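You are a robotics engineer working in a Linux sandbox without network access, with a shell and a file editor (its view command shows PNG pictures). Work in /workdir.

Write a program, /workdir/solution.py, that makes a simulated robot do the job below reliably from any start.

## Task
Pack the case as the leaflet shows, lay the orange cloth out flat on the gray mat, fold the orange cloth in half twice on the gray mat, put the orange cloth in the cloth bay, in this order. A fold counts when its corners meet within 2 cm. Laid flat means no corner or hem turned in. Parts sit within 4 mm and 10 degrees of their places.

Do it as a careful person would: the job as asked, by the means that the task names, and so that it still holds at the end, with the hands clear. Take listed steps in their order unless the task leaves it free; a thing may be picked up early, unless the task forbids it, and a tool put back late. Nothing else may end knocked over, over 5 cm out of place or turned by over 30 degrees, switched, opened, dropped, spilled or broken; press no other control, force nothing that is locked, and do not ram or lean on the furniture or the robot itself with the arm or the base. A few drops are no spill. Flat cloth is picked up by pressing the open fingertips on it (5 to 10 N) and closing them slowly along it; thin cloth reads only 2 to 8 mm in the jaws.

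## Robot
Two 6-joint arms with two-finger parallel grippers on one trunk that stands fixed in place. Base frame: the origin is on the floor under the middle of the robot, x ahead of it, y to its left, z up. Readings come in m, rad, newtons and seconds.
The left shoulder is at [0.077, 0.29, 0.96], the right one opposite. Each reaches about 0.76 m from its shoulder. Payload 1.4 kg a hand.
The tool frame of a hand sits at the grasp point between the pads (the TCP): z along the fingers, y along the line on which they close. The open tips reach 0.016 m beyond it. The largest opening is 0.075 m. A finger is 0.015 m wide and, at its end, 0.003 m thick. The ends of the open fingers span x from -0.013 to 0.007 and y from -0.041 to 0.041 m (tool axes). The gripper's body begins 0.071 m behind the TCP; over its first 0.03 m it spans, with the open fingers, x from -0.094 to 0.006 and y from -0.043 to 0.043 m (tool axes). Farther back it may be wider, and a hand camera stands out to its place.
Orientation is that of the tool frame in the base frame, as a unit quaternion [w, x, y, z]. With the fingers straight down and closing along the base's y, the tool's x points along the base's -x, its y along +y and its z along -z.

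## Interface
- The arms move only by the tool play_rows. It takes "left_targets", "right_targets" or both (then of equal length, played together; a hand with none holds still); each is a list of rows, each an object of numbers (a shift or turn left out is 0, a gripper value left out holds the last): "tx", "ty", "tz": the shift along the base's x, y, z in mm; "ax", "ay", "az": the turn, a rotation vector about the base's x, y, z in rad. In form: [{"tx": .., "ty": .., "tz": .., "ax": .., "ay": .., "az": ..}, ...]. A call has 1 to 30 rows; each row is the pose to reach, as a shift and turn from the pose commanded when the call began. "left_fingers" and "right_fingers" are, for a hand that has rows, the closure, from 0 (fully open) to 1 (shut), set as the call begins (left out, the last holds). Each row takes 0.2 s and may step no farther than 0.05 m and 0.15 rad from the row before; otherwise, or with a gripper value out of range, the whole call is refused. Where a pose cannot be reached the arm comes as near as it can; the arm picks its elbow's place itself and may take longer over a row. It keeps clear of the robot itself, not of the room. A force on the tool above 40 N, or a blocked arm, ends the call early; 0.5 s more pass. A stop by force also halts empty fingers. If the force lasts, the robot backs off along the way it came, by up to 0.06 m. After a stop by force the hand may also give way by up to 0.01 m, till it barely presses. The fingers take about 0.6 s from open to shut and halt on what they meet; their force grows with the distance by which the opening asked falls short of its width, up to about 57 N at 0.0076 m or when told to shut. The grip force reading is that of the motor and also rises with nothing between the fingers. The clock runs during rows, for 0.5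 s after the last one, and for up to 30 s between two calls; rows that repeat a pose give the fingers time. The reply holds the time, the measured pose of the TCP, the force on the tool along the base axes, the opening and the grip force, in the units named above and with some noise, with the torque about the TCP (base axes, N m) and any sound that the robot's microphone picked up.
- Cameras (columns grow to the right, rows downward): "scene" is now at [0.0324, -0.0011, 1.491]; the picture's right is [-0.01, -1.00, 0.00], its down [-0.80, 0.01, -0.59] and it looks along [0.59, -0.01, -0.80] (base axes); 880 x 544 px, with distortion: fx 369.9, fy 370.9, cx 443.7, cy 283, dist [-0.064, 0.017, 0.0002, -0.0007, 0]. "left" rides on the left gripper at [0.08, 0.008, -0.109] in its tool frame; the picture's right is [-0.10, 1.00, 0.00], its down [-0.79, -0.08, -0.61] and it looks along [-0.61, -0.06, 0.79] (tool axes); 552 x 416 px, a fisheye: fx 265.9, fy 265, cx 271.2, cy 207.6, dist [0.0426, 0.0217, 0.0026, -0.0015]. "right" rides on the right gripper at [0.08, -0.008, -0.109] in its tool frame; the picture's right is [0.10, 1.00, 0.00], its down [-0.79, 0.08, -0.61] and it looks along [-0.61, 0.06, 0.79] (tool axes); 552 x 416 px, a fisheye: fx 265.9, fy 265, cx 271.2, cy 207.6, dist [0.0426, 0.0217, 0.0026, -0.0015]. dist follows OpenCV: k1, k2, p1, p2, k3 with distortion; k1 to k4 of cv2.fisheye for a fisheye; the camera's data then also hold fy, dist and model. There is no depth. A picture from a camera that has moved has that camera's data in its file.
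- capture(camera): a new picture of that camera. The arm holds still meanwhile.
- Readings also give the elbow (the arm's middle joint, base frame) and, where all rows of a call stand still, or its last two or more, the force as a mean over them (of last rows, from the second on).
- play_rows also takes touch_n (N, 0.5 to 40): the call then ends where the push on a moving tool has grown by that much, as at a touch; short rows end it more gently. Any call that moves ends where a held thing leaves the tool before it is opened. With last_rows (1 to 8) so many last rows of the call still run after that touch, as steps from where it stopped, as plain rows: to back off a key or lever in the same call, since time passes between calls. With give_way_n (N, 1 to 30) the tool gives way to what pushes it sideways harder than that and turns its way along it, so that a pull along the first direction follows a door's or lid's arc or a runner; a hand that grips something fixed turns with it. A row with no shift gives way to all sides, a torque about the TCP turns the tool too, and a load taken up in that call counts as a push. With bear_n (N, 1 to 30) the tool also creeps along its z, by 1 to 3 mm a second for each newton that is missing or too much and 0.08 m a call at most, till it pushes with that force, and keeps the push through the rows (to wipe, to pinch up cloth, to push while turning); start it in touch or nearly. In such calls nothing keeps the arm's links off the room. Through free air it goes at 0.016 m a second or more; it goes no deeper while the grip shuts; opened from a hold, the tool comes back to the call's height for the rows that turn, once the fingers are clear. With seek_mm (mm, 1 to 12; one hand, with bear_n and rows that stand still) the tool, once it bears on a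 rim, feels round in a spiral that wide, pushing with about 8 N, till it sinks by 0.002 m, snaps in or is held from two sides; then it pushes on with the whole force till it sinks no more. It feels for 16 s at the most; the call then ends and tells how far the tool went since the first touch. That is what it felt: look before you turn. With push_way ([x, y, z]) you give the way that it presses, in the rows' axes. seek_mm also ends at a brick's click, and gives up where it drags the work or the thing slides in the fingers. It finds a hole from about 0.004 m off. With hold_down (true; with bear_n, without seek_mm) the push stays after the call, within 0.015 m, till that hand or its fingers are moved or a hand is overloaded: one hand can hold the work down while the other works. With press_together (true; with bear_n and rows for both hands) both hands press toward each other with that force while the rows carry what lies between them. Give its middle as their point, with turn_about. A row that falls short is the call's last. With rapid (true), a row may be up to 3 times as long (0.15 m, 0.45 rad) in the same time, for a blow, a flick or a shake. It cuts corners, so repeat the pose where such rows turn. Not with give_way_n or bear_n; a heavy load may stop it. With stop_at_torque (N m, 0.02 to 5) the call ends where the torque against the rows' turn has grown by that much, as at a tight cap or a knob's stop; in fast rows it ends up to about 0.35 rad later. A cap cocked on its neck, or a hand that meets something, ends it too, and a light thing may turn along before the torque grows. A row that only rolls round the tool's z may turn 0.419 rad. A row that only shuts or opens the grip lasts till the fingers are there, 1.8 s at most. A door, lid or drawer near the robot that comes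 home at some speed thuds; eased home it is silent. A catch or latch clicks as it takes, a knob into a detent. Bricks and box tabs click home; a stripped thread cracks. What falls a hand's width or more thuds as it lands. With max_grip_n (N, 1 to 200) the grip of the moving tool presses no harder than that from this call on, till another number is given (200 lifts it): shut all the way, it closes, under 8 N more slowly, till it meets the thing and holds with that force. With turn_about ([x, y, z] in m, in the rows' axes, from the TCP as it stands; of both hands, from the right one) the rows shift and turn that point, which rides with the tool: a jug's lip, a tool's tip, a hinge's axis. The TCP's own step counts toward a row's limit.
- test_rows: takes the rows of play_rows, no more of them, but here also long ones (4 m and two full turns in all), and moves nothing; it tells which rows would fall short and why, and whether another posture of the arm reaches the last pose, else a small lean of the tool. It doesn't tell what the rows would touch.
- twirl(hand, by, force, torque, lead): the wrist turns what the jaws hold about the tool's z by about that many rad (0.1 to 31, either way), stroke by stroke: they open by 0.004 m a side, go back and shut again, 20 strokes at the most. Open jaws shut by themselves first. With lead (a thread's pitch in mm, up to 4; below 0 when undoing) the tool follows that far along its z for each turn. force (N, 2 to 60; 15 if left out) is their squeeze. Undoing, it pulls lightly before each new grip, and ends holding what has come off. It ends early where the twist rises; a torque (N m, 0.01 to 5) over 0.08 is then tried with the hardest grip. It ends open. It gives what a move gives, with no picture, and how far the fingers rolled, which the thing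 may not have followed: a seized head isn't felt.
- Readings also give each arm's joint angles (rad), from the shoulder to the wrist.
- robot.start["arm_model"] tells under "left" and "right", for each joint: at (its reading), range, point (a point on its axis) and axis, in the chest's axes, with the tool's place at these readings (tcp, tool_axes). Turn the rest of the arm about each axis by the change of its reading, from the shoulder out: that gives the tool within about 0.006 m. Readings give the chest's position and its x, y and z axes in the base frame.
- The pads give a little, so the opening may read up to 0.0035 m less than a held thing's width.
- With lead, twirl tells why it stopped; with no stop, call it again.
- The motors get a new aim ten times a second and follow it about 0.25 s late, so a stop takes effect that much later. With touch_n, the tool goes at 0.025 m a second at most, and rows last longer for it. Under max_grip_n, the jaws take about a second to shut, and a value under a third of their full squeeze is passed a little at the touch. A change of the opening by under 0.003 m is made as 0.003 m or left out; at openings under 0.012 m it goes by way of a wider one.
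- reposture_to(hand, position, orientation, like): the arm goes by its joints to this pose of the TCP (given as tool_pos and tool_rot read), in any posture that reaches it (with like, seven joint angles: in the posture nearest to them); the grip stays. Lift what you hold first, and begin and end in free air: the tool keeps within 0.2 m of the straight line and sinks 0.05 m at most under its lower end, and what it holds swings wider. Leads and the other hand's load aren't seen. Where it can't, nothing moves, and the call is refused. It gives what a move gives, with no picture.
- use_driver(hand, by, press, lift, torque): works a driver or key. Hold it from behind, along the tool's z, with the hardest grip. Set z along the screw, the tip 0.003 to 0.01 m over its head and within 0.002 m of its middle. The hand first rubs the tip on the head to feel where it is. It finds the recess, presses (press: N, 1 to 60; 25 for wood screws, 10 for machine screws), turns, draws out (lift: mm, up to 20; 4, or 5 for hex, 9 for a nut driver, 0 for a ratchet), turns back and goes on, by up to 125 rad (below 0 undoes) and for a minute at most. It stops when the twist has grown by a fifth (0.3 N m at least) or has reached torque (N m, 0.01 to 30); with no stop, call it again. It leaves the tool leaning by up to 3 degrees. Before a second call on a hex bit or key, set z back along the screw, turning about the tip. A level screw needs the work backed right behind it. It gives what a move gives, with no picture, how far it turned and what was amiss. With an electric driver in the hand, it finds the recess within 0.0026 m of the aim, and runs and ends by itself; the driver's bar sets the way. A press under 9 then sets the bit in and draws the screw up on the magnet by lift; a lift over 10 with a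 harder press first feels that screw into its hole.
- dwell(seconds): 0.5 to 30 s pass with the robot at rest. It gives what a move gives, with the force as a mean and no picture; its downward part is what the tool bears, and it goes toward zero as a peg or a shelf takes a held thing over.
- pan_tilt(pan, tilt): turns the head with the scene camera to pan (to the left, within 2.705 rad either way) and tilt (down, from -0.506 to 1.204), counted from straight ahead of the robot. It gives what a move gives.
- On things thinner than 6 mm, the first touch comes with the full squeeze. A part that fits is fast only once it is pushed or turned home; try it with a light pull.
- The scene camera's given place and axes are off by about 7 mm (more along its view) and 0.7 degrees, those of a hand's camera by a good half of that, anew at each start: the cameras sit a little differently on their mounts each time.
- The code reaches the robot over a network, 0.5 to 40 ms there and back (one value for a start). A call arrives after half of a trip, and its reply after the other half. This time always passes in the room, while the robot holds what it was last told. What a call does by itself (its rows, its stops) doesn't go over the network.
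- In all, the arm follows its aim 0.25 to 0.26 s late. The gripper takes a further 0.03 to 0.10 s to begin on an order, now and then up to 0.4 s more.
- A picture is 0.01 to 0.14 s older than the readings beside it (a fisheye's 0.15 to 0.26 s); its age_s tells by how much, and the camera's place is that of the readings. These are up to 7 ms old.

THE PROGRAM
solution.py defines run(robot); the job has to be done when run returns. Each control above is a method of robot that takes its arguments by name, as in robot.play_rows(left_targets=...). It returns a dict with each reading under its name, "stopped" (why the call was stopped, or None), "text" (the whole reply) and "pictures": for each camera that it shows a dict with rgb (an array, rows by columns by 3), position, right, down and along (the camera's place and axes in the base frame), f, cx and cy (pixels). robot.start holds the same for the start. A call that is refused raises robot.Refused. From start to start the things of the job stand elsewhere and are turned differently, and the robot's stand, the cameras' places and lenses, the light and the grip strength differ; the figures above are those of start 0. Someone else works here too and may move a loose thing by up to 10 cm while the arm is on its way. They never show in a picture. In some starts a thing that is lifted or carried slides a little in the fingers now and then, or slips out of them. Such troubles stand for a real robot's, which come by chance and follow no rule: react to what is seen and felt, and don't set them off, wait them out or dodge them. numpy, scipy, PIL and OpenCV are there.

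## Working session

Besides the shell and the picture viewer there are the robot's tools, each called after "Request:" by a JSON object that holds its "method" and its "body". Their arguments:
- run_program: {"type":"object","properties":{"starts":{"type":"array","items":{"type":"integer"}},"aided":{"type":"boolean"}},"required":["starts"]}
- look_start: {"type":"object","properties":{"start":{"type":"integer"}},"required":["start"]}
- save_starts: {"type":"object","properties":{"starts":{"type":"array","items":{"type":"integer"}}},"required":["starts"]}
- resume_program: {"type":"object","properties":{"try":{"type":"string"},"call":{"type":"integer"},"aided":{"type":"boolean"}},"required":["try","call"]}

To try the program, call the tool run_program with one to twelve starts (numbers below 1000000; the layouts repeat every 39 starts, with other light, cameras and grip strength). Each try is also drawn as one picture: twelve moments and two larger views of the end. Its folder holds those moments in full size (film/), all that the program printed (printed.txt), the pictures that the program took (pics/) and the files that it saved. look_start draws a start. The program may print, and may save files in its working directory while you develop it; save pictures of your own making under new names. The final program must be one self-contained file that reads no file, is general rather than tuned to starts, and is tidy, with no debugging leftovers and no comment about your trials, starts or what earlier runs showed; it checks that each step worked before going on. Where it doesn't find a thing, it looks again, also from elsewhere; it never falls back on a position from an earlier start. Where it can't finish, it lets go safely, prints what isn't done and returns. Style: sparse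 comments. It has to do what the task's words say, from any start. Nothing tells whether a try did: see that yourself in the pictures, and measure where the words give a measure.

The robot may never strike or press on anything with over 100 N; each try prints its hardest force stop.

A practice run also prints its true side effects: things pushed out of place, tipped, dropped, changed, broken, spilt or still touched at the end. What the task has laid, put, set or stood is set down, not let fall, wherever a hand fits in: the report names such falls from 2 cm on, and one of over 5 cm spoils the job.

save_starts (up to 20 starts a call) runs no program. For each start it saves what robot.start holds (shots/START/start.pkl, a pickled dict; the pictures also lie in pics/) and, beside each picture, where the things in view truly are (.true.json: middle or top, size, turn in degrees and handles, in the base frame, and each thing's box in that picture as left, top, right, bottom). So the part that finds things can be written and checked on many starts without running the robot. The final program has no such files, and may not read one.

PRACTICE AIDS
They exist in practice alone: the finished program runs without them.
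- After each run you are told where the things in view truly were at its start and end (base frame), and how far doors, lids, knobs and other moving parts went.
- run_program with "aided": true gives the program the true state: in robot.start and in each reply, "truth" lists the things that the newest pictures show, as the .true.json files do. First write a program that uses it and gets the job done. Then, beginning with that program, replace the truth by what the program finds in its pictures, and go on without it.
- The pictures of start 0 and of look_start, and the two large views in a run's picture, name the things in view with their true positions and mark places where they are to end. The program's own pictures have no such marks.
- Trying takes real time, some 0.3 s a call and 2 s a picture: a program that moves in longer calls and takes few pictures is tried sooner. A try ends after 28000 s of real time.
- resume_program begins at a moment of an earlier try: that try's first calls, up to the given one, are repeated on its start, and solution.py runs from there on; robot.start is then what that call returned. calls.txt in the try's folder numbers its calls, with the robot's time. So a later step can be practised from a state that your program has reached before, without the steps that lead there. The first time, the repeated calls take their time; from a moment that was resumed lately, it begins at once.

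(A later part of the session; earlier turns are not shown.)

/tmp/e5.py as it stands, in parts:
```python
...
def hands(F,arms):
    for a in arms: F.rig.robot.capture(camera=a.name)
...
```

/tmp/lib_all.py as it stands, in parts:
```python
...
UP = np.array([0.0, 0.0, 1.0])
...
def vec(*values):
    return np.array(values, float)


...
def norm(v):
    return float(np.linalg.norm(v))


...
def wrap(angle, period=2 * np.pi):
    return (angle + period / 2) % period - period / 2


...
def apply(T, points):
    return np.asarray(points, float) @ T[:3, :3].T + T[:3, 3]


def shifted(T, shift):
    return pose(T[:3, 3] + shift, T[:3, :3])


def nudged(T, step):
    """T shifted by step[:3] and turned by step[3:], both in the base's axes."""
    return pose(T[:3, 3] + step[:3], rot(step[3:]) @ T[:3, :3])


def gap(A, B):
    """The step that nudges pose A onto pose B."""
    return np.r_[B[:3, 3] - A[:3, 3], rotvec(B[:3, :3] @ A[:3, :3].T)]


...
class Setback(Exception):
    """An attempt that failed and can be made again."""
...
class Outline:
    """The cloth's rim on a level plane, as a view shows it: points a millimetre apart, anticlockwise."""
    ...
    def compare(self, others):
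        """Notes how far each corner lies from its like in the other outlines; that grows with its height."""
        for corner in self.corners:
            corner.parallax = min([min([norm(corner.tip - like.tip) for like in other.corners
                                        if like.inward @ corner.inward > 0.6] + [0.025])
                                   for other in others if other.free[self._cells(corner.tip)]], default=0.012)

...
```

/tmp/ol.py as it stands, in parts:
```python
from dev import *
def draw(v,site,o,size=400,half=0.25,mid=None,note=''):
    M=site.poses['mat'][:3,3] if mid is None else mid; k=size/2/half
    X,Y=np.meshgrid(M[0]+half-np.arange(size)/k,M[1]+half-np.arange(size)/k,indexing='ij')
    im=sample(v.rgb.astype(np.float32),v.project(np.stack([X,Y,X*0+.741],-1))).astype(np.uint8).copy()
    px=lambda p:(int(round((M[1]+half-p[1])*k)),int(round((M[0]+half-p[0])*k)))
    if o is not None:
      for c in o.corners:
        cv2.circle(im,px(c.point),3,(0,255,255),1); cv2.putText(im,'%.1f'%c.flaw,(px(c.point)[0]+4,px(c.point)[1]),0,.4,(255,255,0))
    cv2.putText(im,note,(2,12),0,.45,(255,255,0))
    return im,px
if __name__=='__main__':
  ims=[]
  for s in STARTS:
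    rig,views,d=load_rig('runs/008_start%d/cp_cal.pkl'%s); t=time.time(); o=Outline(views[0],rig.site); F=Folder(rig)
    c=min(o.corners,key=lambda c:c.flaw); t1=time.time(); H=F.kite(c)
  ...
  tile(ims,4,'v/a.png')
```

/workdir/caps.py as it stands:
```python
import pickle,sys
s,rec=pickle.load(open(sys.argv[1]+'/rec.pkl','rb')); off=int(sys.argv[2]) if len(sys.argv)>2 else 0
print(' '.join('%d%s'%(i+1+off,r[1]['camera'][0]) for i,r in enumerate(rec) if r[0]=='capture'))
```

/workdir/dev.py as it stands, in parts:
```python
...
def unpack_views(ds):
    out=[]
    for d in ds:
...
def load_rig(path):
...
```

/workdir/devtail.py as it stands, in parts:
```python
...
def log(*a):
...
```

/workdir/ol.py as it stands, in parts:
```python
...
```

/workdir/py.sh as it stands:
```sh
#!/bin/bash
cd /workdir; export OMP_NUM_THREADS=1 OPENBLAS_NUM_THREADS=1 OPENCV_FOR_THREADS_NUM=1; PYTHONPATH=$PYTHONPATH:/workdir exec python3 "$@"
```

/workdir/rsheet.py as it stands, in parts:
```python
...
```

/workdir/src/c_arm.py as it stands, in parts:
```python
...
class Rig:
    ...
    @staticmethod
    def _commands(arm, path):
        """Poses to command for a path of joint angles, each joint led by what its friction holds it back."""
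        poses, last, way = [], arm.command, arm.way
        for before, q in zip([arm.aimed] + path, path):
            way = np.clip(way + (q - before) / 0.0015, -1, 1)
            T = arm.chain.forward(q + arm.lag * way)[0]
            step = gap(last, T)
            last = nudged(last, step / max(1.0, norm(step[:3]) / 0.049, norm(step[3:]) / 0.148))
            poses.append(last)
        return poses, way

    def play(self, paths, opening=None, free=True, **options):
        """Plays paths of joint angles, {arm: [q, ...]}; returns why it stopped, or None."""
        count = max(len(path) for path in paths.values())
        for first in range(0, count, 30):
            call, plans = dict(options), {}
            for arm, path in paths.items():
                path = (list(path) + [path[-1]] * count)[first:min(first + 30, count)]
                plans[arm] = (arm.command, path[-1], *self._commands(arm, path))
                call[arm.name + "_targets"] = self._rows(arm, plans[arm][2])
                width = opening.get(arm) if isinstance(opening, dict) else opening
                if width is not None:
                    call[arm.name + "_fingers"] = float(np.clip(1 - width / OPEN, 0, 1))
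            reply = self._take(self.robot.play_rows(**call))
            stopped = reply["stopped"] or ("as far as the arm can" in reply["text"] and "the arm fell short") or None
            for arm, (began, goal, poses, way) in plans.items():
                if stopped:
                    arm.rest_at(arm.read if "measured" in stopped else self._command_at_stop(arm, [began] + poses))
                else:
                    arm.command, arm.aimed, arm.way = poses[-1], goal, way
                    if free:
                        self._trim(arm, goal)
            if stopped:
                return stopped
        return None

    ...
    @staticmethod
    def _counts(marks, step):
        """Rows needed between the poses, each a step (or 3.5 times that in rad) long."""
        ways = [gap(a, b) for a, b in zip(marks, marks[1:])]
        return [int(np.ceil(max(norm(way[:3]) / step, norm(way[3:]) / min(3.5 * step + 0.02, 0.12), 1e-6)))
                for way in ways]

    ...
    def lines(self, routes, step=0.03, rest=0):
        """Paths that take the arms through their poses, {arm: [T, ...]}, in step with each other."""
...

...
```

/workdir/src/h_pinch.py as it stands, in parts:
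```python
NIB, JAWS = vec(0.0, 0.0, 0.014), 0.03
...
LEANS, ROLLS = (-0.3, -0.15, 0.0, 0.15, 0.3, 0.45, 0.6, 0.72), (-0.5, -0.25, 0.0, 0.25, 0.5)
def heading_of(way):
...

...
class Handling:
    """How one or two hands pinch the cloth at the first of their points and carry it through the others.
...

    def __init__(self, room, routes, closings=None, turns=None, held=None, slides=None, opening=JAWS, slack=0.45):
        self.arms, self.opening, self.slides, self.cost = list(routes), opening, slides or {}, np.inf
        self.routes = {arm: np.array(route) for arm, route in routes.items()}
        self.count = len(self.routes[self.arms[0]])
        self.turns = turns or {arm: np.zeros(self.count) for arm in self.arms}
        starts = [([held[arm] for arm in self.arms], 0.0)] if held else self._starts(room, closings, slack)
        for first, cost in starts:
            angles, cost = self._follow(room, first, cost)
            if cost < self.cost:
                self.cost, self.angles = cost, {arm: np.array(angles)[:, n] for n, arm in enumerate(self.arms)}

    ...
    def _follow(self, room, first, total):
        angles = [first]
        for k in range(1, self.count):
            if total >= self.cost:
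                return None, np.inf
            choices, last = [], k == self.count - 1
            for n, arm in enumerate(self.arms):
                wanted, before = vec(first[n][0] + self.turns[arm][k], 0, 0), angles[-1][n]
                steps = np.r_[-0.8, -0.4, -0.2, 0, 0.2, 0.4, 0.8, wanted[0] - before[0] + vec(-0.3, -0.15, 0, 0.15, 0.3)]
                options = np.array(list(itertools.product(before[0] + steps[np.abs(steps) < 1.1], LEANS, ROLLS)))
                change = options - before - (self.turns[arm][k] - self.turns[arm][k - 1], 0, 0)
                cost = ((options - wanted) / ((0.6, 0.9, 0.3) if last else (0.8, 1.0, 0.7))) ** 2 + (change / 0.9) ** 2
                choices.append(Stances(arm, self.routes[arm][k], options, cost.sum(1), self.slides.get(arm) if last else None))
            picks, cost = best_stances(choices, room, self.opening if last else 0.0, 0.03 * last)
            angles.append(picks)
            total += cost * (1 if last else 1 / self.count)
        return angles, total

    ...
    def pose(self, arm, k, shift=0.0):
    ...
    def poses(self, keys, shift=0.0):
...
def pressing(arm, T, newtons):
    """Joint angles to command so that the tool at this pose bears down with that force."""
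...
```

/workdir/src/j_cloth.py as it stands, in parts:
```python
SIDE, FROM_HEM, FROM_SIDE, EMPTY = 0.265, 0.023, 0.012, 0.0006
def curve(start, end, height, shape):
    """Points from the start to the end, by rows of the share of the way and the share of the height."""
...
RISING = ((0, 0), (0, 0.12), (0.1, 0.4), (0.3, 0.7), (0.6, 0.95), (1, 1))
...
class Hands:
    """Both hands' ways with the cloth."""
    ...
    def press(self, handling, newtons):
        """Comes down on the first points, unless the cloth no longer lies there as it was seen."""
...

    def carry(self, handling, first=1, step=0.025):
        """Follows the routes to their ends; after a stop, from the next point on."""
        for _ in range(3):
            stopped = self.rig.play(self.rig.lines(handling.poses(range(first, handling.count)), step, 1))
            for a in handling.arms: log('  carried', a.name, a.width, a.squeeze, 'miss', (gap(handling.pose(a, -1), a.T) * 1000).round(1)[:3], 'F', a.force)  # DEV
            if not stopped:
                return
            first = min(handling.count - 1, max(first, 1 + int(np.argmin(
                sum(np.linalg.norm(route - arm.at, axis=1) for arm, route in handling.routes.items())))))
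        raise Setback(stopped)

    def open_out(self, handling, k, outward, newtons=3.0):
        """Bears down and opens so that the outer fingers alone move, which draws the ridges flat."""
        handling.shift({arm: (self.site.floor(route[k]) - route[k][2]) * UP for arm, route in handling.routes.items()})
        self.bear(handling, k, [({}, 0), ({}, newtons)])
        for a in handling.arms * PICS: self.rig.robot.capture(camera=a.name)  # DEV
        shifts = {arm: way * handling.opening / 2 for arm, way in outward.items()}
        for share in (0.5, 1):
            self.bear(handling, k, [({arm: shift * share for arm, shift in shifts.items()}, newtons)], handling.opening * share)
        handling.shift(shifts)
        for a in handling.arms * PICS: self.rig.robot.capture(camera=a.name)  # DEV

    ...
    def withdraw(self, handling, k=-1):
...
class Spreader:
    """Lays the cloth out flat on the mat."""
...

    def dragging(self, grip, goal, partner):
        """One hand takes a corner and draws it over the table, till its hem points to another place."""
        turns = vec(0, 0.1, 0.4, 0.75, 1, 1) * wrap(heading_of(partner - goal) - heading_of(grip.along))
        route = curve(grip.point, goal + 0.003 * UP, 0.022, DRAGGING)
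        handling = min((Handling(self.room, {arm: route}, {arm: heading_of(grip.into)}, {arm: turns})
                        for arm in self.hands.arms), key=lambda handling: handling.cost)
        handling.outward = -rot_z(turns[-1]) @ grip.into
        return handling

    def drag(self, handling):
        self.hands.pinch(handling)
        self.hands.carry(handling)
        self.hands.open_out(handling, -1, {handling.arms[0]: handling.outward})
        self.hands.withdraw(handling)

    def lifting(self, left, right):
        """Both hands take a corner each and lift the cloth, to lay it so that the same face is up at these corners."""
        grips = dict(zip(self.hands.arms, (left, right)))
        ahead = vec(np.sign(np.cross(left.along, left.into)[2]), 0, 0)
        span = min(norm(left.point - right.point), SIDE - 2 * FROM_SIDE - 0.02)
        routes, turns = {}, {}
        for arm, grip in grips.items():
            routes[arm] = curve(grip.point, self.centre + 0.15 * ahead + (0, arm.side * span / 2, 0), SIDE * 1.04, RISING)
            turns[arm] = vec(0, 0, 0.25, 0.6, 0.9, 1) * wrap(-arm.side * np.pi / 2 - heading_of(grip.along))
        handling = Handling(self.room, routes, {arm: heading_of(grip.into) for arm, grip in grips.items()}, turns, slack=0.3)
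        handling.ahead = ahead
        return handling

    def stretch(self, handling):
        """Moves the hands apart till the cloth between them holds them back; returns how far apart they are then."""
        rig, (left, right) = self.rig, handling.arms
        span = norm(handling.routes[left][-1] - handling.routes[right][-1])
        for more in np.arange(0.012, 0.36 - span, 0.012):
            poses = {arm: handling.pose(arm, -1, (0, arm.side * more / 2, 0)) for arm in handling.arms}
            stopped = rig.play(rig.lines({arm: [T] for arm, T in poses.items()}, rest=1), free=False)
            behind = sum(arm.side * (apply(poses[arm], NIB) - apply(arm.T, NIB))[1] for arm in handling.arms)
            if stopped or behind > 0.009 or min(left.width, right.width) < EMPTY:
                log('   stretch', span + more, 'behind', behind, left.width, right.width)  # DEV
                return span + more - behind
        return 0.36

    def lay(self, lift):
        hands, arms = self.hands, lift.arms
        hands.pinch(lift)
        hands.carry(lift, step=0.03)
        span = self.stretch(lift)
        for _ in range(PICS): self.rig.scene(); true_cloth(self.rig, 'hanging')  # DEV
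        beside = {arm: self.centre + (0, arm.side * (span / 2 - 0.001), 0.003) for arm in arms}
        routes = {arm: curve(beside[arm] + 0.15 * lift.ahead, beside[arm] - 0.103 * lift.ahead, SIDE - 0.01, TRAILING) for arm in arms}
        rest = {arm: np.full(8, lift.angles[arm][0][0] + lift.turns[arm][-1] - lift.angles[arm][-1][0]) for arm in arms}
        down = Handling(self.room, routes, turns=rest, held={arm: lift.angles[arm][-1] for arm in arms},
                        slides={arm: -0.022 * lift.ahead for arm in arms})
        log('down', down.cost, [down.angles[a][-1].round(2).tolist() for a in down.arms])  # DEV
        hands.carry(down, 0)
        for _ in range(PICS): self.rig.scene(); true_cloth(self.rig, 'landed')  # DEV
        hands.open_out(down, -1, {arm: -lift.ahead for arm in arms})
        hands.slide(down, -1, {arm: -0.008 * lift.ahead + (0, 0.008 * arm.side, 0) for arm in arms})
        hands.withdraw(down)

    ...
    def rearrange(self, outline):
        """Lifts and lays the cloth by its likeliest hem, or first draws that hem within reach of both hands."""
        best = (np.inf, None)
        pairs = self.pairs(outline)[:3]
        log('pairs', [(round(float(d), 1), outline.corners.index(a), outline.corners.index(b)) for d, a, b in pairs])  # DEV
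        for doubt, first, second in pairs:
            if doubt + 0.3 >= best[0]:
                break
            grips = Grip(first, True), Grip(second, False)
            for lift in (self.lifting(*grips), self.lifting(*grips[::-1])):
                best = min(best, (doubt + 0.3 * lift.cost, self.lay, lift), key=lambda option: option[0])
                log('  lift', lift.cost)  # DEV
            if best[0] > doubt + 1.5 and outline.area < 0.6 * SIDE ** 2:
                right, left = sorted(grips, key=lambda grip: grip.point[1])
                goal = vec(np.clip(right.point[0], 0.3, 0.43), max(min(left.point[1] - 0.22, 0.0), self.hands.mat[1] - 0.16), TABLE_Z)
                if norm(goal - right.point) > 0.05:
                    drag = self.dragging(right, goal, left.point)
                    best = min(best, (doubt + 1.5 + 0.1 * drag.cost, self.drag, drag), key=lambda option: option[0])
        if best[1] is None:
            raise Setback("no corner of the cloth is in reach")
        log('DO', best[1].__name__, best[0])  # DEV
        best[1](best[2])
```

```bash
cd /workdir; cat > fl.sh <<'E'
#!/bin/bash
for d in runs/$1_*; do echo "== $d"; grep -E "${2:-TRUE|area|DO |SETBACK|STOP|SHORT|FLAT|Error|stretch|wall}" $d/log.txt | sed 's/  */ /g; s/TRUE open/open/; s/00 top/ top/; s/corners//; s/, /,/g' | cut -c1-${W:-200}; done
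E
chmod +x fl.sh; ./fl.sh 030; ./py.sh osheet.py v/a.png 7 260 $(for d in runs/030_*; do n=$(grep -E "^\[[0-9]+ [0-9]+s\]  TRUE" $d/log.txt | sed 's/^\[\([0-9]*\) .*/\1/' | paste -sd,); echo "$(basename $d):$n"; done)
```

```text
== runs/030_start0
[5 12s] open 0.29 top 0.7910  [[2,213,6],[25,153,1],[94,10,6],[-62,114,1]]
[7 12s] area 0.277 2(94,8 a69 f1.9 p23) x(77,197 a84 f1.4 p25) x(12,215 a75 f3.4 p25) 3(-62,111 a101 f0.9 p1) [188 190 67 127]
[7 12s] DO drag 7.8041
[25 40s] open 0.35 top 0.7830  [[50,98,10],[35,39,1],[-27,-164,1],[-37,31,1]]
[27 40s] area 0.329 2(-25,-161 a103 f1.4 p1) x(19,-96 a156 f6.6 p6) x(91,89 a96 f0.8 p16) x(60,99 a120 f2.4 p10) x(13,64 a132 f2.5 p3) 3(-37,30 a100 f0.8 p0) 
[27 40s] DO lay 4.0077
[49 68s] stretch 0.2506 behind 0.0142 0.0018 0.0018
[50 68s] hanging open 0.11 top 1.0340  [[98,53,38],[135,-155,77],[101,-180,265],[102,76,258]]
[52 74s] landed open 0.79 top 0.7640  [[37,76,2],[57,-146,10],[-144,-184,2],[-157,78,1]]
[63 88s] open 0.84 top 0.7640  [[37,76,2],[58,-146,8],[-169,-188,1],[-183,76,1]]
[65 88s] area 0.830 2(-168,-181 a99 f0.9 p1) 1(62,-146 a93 f0.4 p8) 0(36,76 a123 f1.9 p5) 3(-181,76 a85 f0.8 p2) [232 224 218 258]
[65 88s] DO lay 3.1510
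[82 116s] stretch 0.2495 behind 0.0104 0.0018 0.0018
[83 116s] hanging open 0.10 top 1.0360  [[-188,67,253],[-181,-184,266],[-196,-157,65],[-204,94,93]]
[85 122s] landed open 0.78 top 0.7650  [[37,63,1],[76,-182,1],[-140,-166,5],[-115,97,1]]
[96 133s] open 0.83 top 0.7610  [[35,52,1],[116,-186,1],[-114,-196,4],[-119,69,1]]
[98 133s] area 0.848 2(-114,-193 a91 f0.5 p1) 1(112,-188 a91 f0.4 p11) x(81,70 a113 f1.6 p3) 3(-118,69 a88 f0.8 p2) [227 261 199 263]
[98 133s] DO lay 2.8678
[114 159s] stretch 0.2570 behind 0.0133 0.0021 0.0014
[115 159s] hanging open 0.07 top 1.0320  [[94,70,57],[116,-189,67],[113,-181,263],[103,75,264]]
[117 166s] landed open 0.78 top 0.7600  [[-9,72,1],[65,-174,1],[-149,-185,8],[-156,76,1]]
[128 179s] open 0.87 top 0.7580  [[-12,62,1],[50,-186,1],[-193,-185,4],[-189,76,1]]
[130 179s] area 0.876 2(-192,-186 a84 f0.7 p1) 1(46,-185 a97 f0.8 p1) x(16,79 a112 f1.3 p7) 3(-186,73 a95 f0.5 p1) [239 267 203 260]
[130 179s] DO lay 2.8308
[146 206s] stretch 0.2570 behind 0.0150 0.0016 0.0018
[147 206s] hanging open 0.07 top 1.0290  [[102,60,51],[124,-197,68],[110,-178,258],[107,76,267]]
[149 212s] landed open 0.84 top 0.7580  [[47,58,1],[61,-199,1],[-149,-185,1],[-156,76,1]]
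[160 225s] open 0.92 top 0.7580  [[47,58,1],[61,-199,1],[-180,-192,1],[-180,75,1]]
[162 225s] area 0.932 2(-177,-193 a82 f0.7 p0) 1(58,-197 a98 f0.7 p6) x(63,64 a103 f0.9 p18) 3(-178,74 a92 f0.4 p2) [236 261 241 267]
[162 225s] DO smooth
[174 243s] open 0.94 top 0.7510  [[60,77,1],[75,-184,1],[-182,-194,1],[-178,69,1]]
[176 243s] area 0.938 2(-181,-194 a78 f0.9 p1) 1(70,-183 a98 f0.8 p4) 0(69,79 a93 f0.5 p4) 3(-177,68 a92 f0.4 p1) [252 262 247 262]
[176 243s] wall 620.4546
== runs/030_start19
[5 12s] open 0.29 top 0.7800  [[-71,147,1],[-30,80,1],[31,-14,1],[-142,3,1]]
[7 12s] area 0.286 x(-22,-67 a108 f1.8 p5) 2(29,-15 a89 f0.4 p6) x(-11,162 a103 f1.5 p25) x(-64,172 a89 f0.6 p9) x(-91,50 a179 f186.8 p25) 3(-143,1 a92 f0.5 p3) [139 72 210 188]
[7 12s] DO drag 2.9378
[25 40s] open 0.41 top 0.7750  [[-41,129,1],[2,36,2],[21,-143,1],[-152,-3,1]]
[27 40s] area 0.396 2(18,-142 a91 f0.7 p2) x(21,-89 a153 f4.7 p7) x(14,54 a167 f7.0 p24) x(-1,119 a113 f2.0 p25) x(-39,117 a116 f1.9 p4) 3(-153,-3 a91 f0.5 p2) 
[27 40s] DO lay 2.8298
[47 66s] stretch 0.2578 behind 0.0112 0.0017 0.0022
[48 66s] hanging open 0.10 top 1.0310  [[97,60,42],[123,-164,57],[117,-179,264],[106,66,261]]
[50 73s] landed open 0.80 top 0.7610  [[34,80,1],[67,-173,1],[-144,-182,0],[-157,76,1]]
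[61 85s] open 0.88 top 0.7610  [[34,83,1],[67,-173,1],[-148,-180,1],[-183,78,1]]
[63 85s] area 0.886 x(-155,-187 a99 f0.7 p3) 1(67,-172 a99 f0.7 p2) x(53,83 a89 f0.3 p2) 3(-182,78 a89 f0.4 p2) [223 255 236 267]
[63 85s] DO lay 1.4067
[80 107s] stretch 0.2690 behind 0.0175 0.0017 0.0022
[81 107s] hanging open 0.10 top 1.0290  [[-176,76,257],[-181,-187,267],[-184,-172,58],[-186,89,68]]
[83 113s] landed open 0.79 top 0.7530  [[92,78,1],[73,-188,1],[-115,-178,1],[-93,85,1]]
[94 124s] open 0.89 top 0.7510  [[125,78,1],[108,-188,1],[-112,-175,1],[-91,87,1]]
[96 124s] area 0.882 2(-121,-176 a89 f0.3 p1) 1(108,-187 a83 f0.8 p2) 0(123,77 a97 f0.7 p15) x(-112,89 a89 f0.3 p2) [230 265 236 266]
[96 124s] DO smooth
[108 141s] open 0.85 top 0.7490  [[136,87,1],[111,-179,1],[-100,-174,2],[-82,87,1]]
[110 141s] area 0.843 x(-119,-176 a73 f1.5 p2) 1(111,-177 a84 f0.5 p2) 0(135,87 a83 f1.0 p9) x(-103,88 a90 f0.2 p1) [230 266 238 265]
[110 141s] DO smooth
[122 157s] open 0.88 top 0.7470  [[132,76,1],[125,-190,1],[-93,-171,1],[-84,91,1]]
[124 157s] area 0.870 x(-109,-172 a90 f0.2 p2) 1(126,-189 a85 f0.6 p2) 0(132,76 a90 f0.5 p15) x(-106,93 a81 f1.1 p1) [235 266 239 266]
[124 157s] DO smooth
[136 175s] open 0.86 top 0.7520  [[146,85,1],[124,-181,1],[-91,-173,1],[-71,87,1]]
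[138 175s] area 0.854 x(-111,-175 a75 f1.5 p2) 1(123,-180 a85 f0.5 p2) 0(146,86 a81 f1.3 p13) x(-93,90 a86 f0.6 p2) [235 267 239 266]
[138 175s] wall 415.5960
== runs/030_start33
[5 12s] open 0.30 top 0.7820  [[-24,200,1],[-13,126,1],[57,-4,1],[-105,78,1]]
[7 12s] area 0.287 2(56,-8 a76 f1.7 p1) x(38,176 a70 f1.8 p25) x(-14,206 a49 f4.4 p25) x(-44,148 a138 f4.4 p25) 3(-106,76 a101 f0.8 p2) [183 186 60 159]
[7 12s] DO drag 4.0179
[25 43s] open 0.36 top 0.7680  [[52,108,1],[23,38,1],[36,-182,4],[-66,-19,1]]
[27 43s] area 0.345 2(35,-182 a87 f0.3 p2) x(88,86 a90 f0.7 p25) 0(55,98 a129 f4.3 p4) x(-10,61 a101 f0.8 p7) 3(-67,-19 a99 f0.7 p3) [274 102 98 192]
[27 43s] DO lay 2.9675
[49 73s] stretch 0.2544 behind 0.0118 0.0019 0.0019
[50 73s] hanging open 0.09 top 1.0290  [[166,93,57],[198,-136,59],[182,-181,265],[175,80,257]]
[52 80s] landed open 0.77 top 0.7610  [[92,86,1],[125,-165,3],[-70,-181,1],[-91,71,1]]
[63 92s] open 0.85 top 0.7590  [[91,89,1],[125,-164,2],[-78,-174,1],[-118,71,12]]
[65 92s] area 0.840 2(-87,-176 a108 f1.4 p3) 1(126,-164 a98 f0.7 p1) x(112,89 a87 f0.3 p25) 3(-112,72 a79 f2.7 p3) [214 253 225 250]
[65 92s] DO lay 5.0013
[81 119s] stretch 0.2570 behind 0.0124 0.0019 0.0022
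[82 119s] hanging open 0.07 top 1.0300  [[-129,72,247],[-118,-187,267],[-123,-171,56],[-132,80,71]]
[84 125s] landed open 0.78 top 0.7590  [[109,71,1],[141,-186,1],[-51,-170,1],[-65,83,11]]
[95 135s] open 0.81 top 0.7590  [[104,73,1],[172,-178,1],[-46,-170,1],[-68,82,11]]
[97 135s] area 0.791 x(-63,-171 a81 f0.9 p2) 1(172,-177 a79 f1.3 p1) x(136,85 a100 f0.9 p8) 3(-63,82 a83 f2.2 p3) [236 265 199 253]
[97 135s] DO lay 3.0540
[114 158s] stretch 0.2690 behind 0.0136 0.0022 0.0019
[115 158s] hanging open 0.12 top 1.0310  [[-119,65,230],[-117,-188,268],[-127,-141,71],[-129,94,101]]
[117 165s] landed open 0.76 top 0.7600  [[102,67,1],[138,-188,0],[-57,-148,1],[-34,106,15]]
[128 175s] open 0.79 top 0.7600  [[104,70,1],[172,-178,1],[-57,-149,1],[-37,106,16]]
[130 175s] area 0.786 2(-55,-149 a99 f0.8 p12) 1(170,-177 a70 f1.6 p3) x(142,91 a105 f1.1 p25) x(-28,114 a103 f1.5 p4) [228 270 172 265]
[130 175s] DO lay 4.6178
[146 200s] stretch 0.2570 behind 0.0174 0.0016 0.0019
[147 200s] hanging open 0.07 top 1.0260  [[163,68,72],[179,-187,68],[175,-181,248],[156,69,271]]
[149 207s] landed open 0.73 top 0.7600  [[67,71,1],[121,-179,1],[-64,-178,2],[-84,65,20]]
[160 219s] open 0.82 top 0.7550  [[65,68,1],[123,-183,1],[-88,-189,6],[-130,62,15]]
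[162 219s] area 0.816 x(-107,-193 a84 f0.8 p1) 1(122,-181 a77 f1.0 p2) x(83,76 a105 f1.0 p5) 3(-124,63 a90 f1.8 p8) [230 260 208 257]
[162 219s] DO lay 2.4487
[178 241s] stretch 0.2570 behind 0.0113 0.0019 0.0022
[179 241s] hanging open 0.10 top 1.0310  [[-135,72,253],[-118,-187,264],[-120,-139,66],[-139,109,113]]
[181 247s] landed open 0.72 top 0.7630  [[115,77,1],[140,-189,1],[-52,-149,3],[-34,107,15]]
[192 257s] open 0.77 top 0.7560  [[116,75,1],[175,-177,1],[-44,-157,1],[-39,100,16]]
[194 257s] area 0.761 x(-55,-152 a93 f0.5 p7) 1(174,-177 a73 f1.8 p2) x(154,75 a117 f1.9 p25) 3(-35,105 a97 f1.9 p7) [231 254 192 258]
[194 257s] wall 671.9694
== runs/030_start4
[5 12s] open 0.25 top 0.7830  [[-55,169,1],[-31,86,1],[22,-18,1],[26,53,1]]
[7 12s] area 0.237 x(-24,-74 a91 f0.5 p5) x(27,-40 a96 f1.5 p25) 3(26,53 a96 f0.5 p4) x(-4,136 a85 f1.4 p25) 0(-49,167 a85 f0.6 p10) 
[7 12s] DO lay 3.1654
[25 40s] stretch 0.2586 behind 0.0128 0.0027 0.0027
[26 40s] hanging open 0.15 top 1.0490  [[139,109,256],[149,49,121],[189,-132,196],[163,-52,219]]
[28 46s] landed open 0.50 top 0.7750  [[-114,108,0],[52,57,1],[-36,-179,1],[-25,-58,6]]
[39 59s] open 0.60 top 0.7680  [[-150,116,1],[53,26,1],[-74,-198,1],[-42,-71,7]]
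[41 59s] area 0.588 x(-147,-146 a118 f2.0 p3) 2(-74,-196 a88 f0.2 p1) 1(53,27 a100 f0.7 p3) 0(-150,124 a102 f1.1 p5) [ 88 257 225 271]
[41 59s] DO lay 1.2925
[57 79s] stretch 0.2570 behind 0.0137 0.0020 0.0020
[58 79s] hanging open 0.06 top 1.0310  [[-141,119,57],[-144,125,266],[-146,-136,266],[-142,-115,57]]
[60 85s] landed open 0.82 top 0.7600  [[-104,120,1],[116,125,1],[111,-141,1],[-115,-119,1]]
[71 96s] open 0.94 top 0.7540  [[-104,120,1],[146,127,1],[142,-141,1],[-114,-120,1]]
[73 96s] area 0.935 3(-113,-119 a98 f0.6 p1) 2(140,-139 a92 f0.3 p2) 1(144,126 a91 f0.4 p16) 0(-104,124 a99 f0.7 p5) [255 265 249 244]
[73 96s] DO smooth
[85 113s] open 0.92 top 0.7530  [[-91,122,1],[162,135,1],[139,-131,1],[-117,-120,1]]
[87 113s] area 0.922 3(-117,-119 a84 f0.7 p3) 2(137,-128 a94 f0.4 p2) 1(161,135 a87 f0.8 p16) 0(-90,128 a99 f0.7 p7) [255 265 252 249]
[87 113s] DO smooth
[99 129s] open 0.93 top 0.7550  [[-92,125,1],[163,121,1],[152,-146,1],[-106,-117,1]]
[101 129s] area 0.922 3(-106,-116 a86 f0.6 p3) 2(151,-145 a81 f0.8 p2) 1(162,122 a88 f0.7 p16) x(-91,135 a86 f0.6 p2) [259 268 255 252]
[101 129s] DO lay 2.0524
[116 154s] stretch 0.2450 behind 0.0134 0.0020 0.0020
[117 154s] hanging open 0.09 top 1.0340  [[145,107,266],[151,129,62],[164,-135,54],[149,-124,262]]
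[119 160s] landed open 0.83 top 0.7630  [[-113,110,0],[109,131,1],[113,-136,1],[-114,-132,1]]
[130 174s] open 0.94 top 0.7520  [[-142,106,1],[103,131,1],[113,-136,1],[-147,-140,1]]
[132 174s] area 0.942 3(-146,-141 a87 f0.5 p3) 2(112,-134 a88 f0.4 p1) 1(101,131 a90 f0.5 p2) 0(-141,113 a108 f1.4 p3) [259 266 243 254]
[132 174s] DO smooth
[144 190s] open 0.87 top 0.7550  [[-152,116,1],[100,120,1],[110,-138,1],[-142,-127,1]]
[146 190s] area 0.876 3(-141,-128 a87 f0.7 p1) 2(109,-138 a75 f1.1 p1) 1(98,120 a91 f0.4 p2) x(-150,127 a90 f0.5 p7) [251 259 249 255]
[146 190s] wall 460.3737
```

View /workdir/v/a.png

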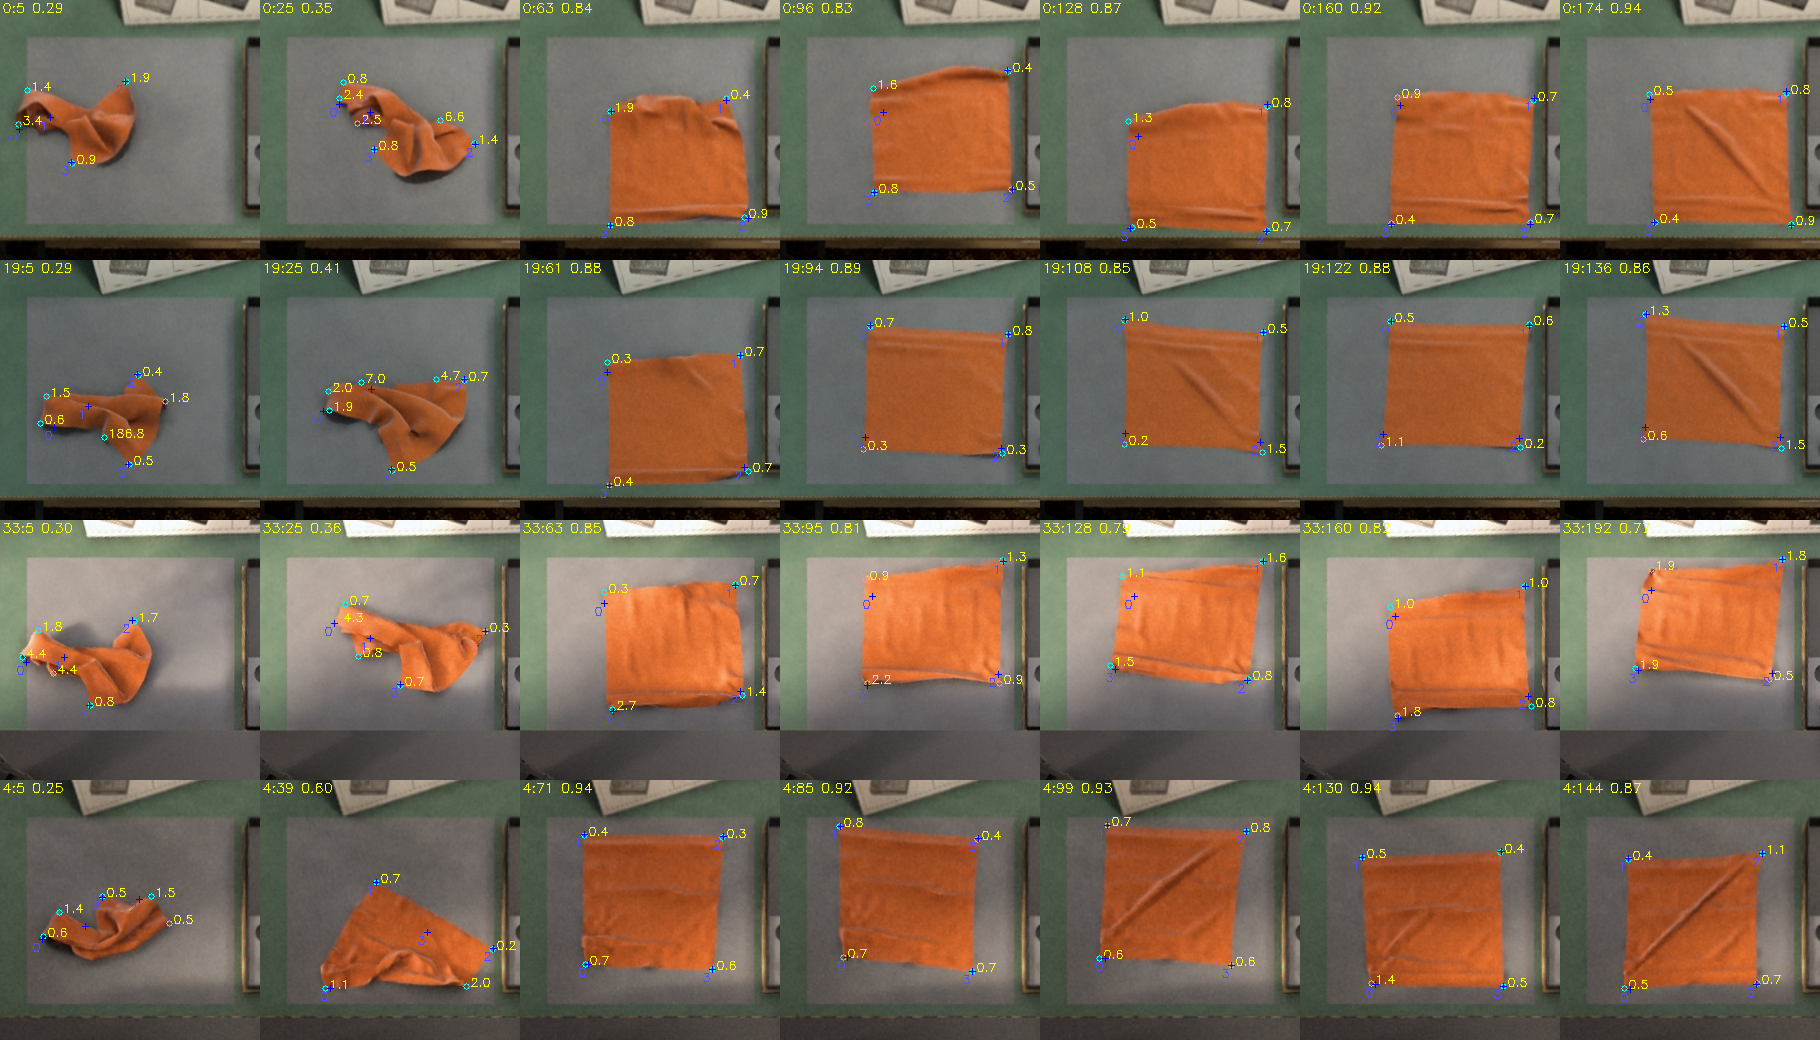

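```bash
cd /workdir && python3 caps.py runs/030_start19 | cut -c1-200; python3 rsheet.py runs/030_start19 v/a.png 6 300 10:130,110,430,335 13 16 19 22 31 35 38 53 54 57 58
```

```text
5s 6l 7r 10l 13l 16l 19l 22l 25s 26l 27r 30l 31r 34l 35r 38l 39r 48s 50s 52l 53r 56l 57r 61s 62l 63r 66l 67r 70l 71r 74l 75r 81s 83s 85l 86r 89l 90r 94s 95l 96r 99l 100r 103l 104r 108s 109l 110r 113l Traceback (most recent call last):
  File "/workdir/rsheet.py", line 10, in <module>
    im=list(rec[int(n)-1-off][2]['pictures'].values())[0]['rgb'][...,::-1]
       ~~~~~~~~~~~~~~~~~~~~~~~~~~~~~~~~~~~~~~~~~~~~~~~^^^
IndexError: list index out of range
```

```bash
cd /workdir && python3 rsheet.py runs/030_start19 v/a.png 6 300 10:110,90,450,345 13 16 19 22 31 35 39 53 57 30 34 38 52 56 48:250,150,650,450 50 61
```

```text
(no output)
```

View /workdir/v/a.png

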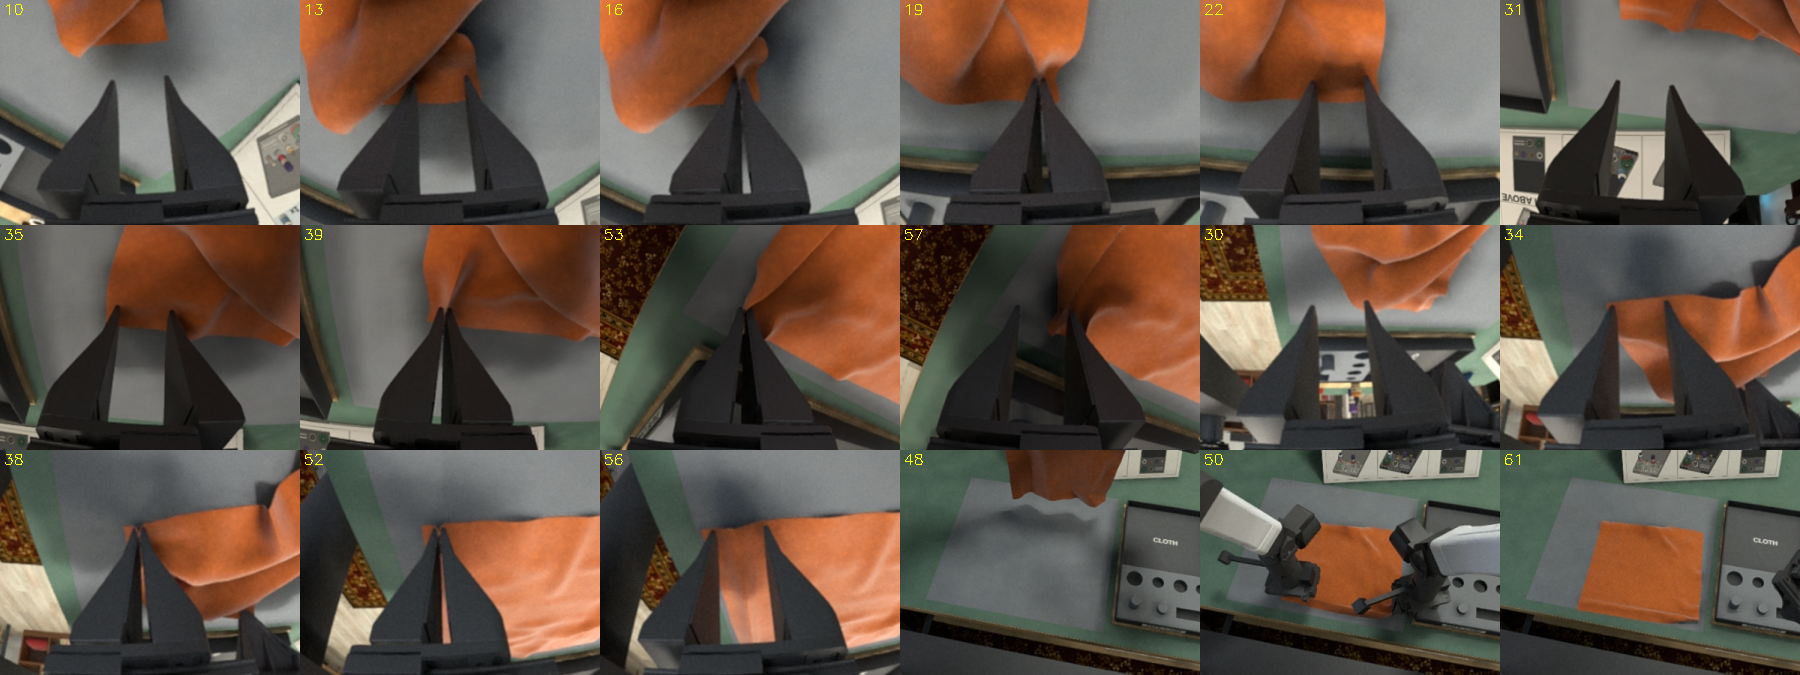

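```bash
cd /workdir; grep -E "press \[|down|lift" runs/030_start19/log.txt | head -12 | cut -c1-220; python3 - <<'E'
p='/workdir/src/j_cloth.py'; s=open(p).read()
old=s[s.index("    def dragging("):s.index("    def stretch(")]
new='''    def dragging(self, grip, goal, partner):
        """One hand presses on a corner and slides it over the table, till its hem points to another place."""
        shares = np.linspace(0, 1, 4)
        turns = shares * wrap(heading_of(partner - goal) - heading_of(grip.along))
        route = grip.point + np.outer(shares, goal - grip.point)
        return min((Handling(self.room, {arm: route}, {arm: heading_of(grip.into)}, {arm: turns}, opening=0.02, rolls=(0,))
                    for arm in self.hands.arms), key=lambda handling: handling.cost)

    def drag(self, handling):
        (arm,), rig = handling.arms, self.rig
        self.hands.press(handling, 4.0)
        marks = [shifted(T, -0.002 * UP) for T in handling.poses(range(handling.count))[arm]]
        path = [pressing(arm, nudged(T, share * gap(T, on)), 4.0) for T, on, count in zip(marks, marks[1:], rig.counts(marks, 0.012))
                for share in np.arange(1, count + 1) / count]
        rig.play({arm: path + path[-1:]}, free=False)
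        log('  dragged', ((apply(arm.T, NIB) - handling.routes[arm][-1]) * 1000).round(), arm.force)  # DEV
        self.hands.withdraw(handling)

    def lifting(self, left, right):
        """Both hands take a corner each and lift the cloth, to lay it so that the same face is up at these corners."""
        grips = dict(zip(self.hands.arms, (left, right)))
        ahead = vec(np.sign(np.cross(left.along, left.into)[2]), 0, 0)
        span = min(norm(left.point - right.point), SIDE - 2 * FROM_SIDE - 0.02)
        routes, turns = {}, {}
        for arm, grip in grips.items():
            beside = self.centre + (0, arm.side * span / 2, 0)
            routes[arm] = [*curve(grip.point, beside + 0.05 * ahead, SIDE * 1.04, RISING), beside - 0.04 * ahead + 0.12 * UP,
                           beside - 0.12 * ahead + (0, 0.01 * arm.side, 0)]
            turns[arm] = vec(0, 0, 0.25, 0.6, 0.9, 1, 1, 1) * wrap(-arm.side * np.pi / 2 - heading_of(grip.along))
        handling = Handling(self.room, routes, {arm: heading_of(grip.into) for arm, grip in grips.items()}, turns, slack=0.3)
        handling.ahead = ahead
        return handling

'''
s=s.replace(old,new)
s=s.replace('''        span = norm(handling.routes[left][-1] - handling.routes[right][-1])''','''        span = norm(handling.routes[left][5] - handling.routes[right][5])''').replace("poses = {arm: handling.pose(arm, -1, (0, arm.side * more / 2, 0))","poses = {arm: handling.pose(arm, 5, (0, arm.side * more / 2, 0))")
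old=s[s.index("    def carry("):s.index("    def open_out(")]
new='''    def carry(self, handling, first=1, last=None, step=0.025):
        """Follows the routes; after a stop, from the next point on."""
        last = handling.count - 1 if last is None else last
        for _ in range(3):
            stopped = self.rig.play(self.rig.lines(handling.poses(range(first, last + 1)), step, 1))
            for a in handling.arms: log('  carried', a.name, a.width, a.squeeze, 'miss', (gap(handling.pose(a, last), a.T) * 1000).round(1)[:3], 'F', a.force)  # DEV
            if not stopped:
                return
            nearest = np.argmin(sum(np.linalg.norm(route - arm.at, axis=1) for arm, route in handling.routes.items()))
            first = int(np.clip(nearest + 1, first, last))
        raise Setback(stopped)

'''
s=s.replace(old,new)
s=s.replace("hands.carry(lift, step=0.03)","hands.carry(lift, 1, 5, 0.03)")
s=s.replace("goal = vec(np.clip(right.point[0], 0.3, 0.43), max(","goal = vec(np.clip(left.point[0] + 0.06, 0.3, 0.43), max(")
open(p,'w').write(s)
p='/workdir/src/h_pinch.py'; s=open(p).read()
s=s.replace("opening=JAWS, slack=0.45):\n        self.arms, self.opening, self.slides, self.cost = list(routes), opening, slides or {}, np.inf","opening=JAWS, slack=0.45,\n                 rolls=ROLLS):\n        self.arms, self.opening, self.slides, self.rolls, self.cost = list(routes), opening, slides or {}, rolls, np.inf")
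s=s.replace("steps[np.abs(steps) < 1.1], LEANS, ROLLS)))","steps[np.abs(steps) < 1.1], LEANS, self.rolls)))").replace("(0.6, 0.9, 0.3) if last","(0.25, 0.8, 0.25) if last")
open(p,'w').write(s)
p='/workdir/src/c_arm.py'; s=open(p).read()
s=s.replace("_counts(","counts(").replace("def _commands(arm, path):","def _commands(arm, path, pace):").replace("norm(step[:3]) / 0.049, norm(step[3:]) / 0.148)","norm(step[:3]) / 0.049 / pace, norm(step[3:]) / 0.148 / pace)").replace("*self._commands(arm, path))","*self._commands(arm, path, 3 if options.get(\"rapid\") else 1))")
open(p,'w').write(s)
E
grep -n "counts" src/c_arm.py; cat > /tmp/t1.py <<'E'
from dev import *
os.environ['L']='1'
for s in (19,33,0):
    rig,views,d=load_rig('runs/030_start%d/cp_s0.pkl'%s); H=Hands(rig,[]); S=Spreader(H); V=pickle.load(open('runs/030_start%d/views.pkl'%s,'rb')); vs=unpack_views([V[25],V[26],V[27]]); o=Outline(vs[0],rig.site); o.compare([Outline(v,rig.site) for v in vs[1:]]); t=time.time()
    S.lay=S.drag=(lambda h:print([h.angles[a][[0,-3,-1]].round(2).tolist() for a in h.arms])); S.rearrange(o); print(s,time.time()-t)
E
./py.sh /tmp/t1.py; ./py.sh -c "
from dev import *
rig,views,d=load_rig('runs/030_start0/cp_s0.pkl'); print(rig.left.chain.limits.T, rig.left.chain.home)"
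```

```text
[7 12s]   lift inf
[7 12s]   lift inf
[7 12s]   lift 7.3090
[7 12s]   lift 4.9157
[7 12s]   lift 4.7975
[7 12s]   lift inf
[7 12s] press [('left', [5, -23], [-0.78, 0.0, 0.0], [-1.42, 0.0, 0.0])] cost 0.0069
[27 40s]   lift 5.3201
[27 40s]   lift 11.0643
[27 40s] press [('left', [-128, -9], [-1.35, 0.3, 0.0], [-1.27, 0.6, -0.25]), ('right', [4, -121], [0.09, 0.15, 0.0], [-1.4, -0.3, -0.5])] cost 5.3201
[48 66s] down 1.0587 [[-1.57, 0.15, 0.0], [-1.07, 0.0, 0.0]]
[63 85s]   lift inf
248:    def counts(marks, step):
254:    def line(self, arm, poses, step=0.03, start=None, counts=None):
258:        for now, T, count in zip(marks, poses, self.counts(marks, step) if counts is None else counts):
268:        counts = np.max([self.counts([arm.true_at(arm.aimed)] + poses, step) for arm, poses in routes.items()], 0)
269:        paths = {arm: self.line(arm, poses, counts=counts) for arm, poses in routes.items()}
pairs [(1.2, 5, 0), (3.6, 4, 5), (3.9, 0, 4)]
  lift 4.058265133159301
  lift 57.93261085184934
DO <lambda> 2.4512125163529896
[[[-1.35, 0.3, 0.0], [-1.57, 0.3, -0.25], [-1.57, 0.45, 0.0]], [[0.09, 0.15, 0.0], [-1.27, -0.3, -0.25], [-1.27, 0.0, 0.25]]]
19 2.490544319152832
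pairs [(1.5, 4, 0), (3.6, 3, 0), (3.8, 3, 4)]
  lift 1.250937904711943
  lift inf
DO <lambda> 1.9146767690207265
[[[1.41, -0.3, 0.0], [1.72, -0.3, 0.0], [1.57, -0.3, 0.0]], [[2.59, 0.3, 0.0], [1.32, 0.6, 0.0], [1.47, 0.3, 0.0]]]
33 2.039785623550415
pairs [(2.5, 5, 0), (4.6, 2, 5), (5.0, 0, 2)]
  lift 1.1931677847561244
  lift inf
DO <lambda> 2.8141134847898734
[[[0.78, -0.15, 0.0], [1.42, -0.3, 0.25], [1.57, -0.3, 0.0]], [[2.36, 0.45, 0.0], [1.57, 0.45, 0.25], [1.57, 0.3, 0.0]]]
0 2.1844308376312256
[[-2.5831 -1.5359  0.0349 -1.5359  0.0349 -2.0595]
 [ 3.0194  2.0595  3.0543  1.5359  3.1067  2.0595]] [0.5306 0.2482 1.5842 1.3039 1.5607 0.5234]
```

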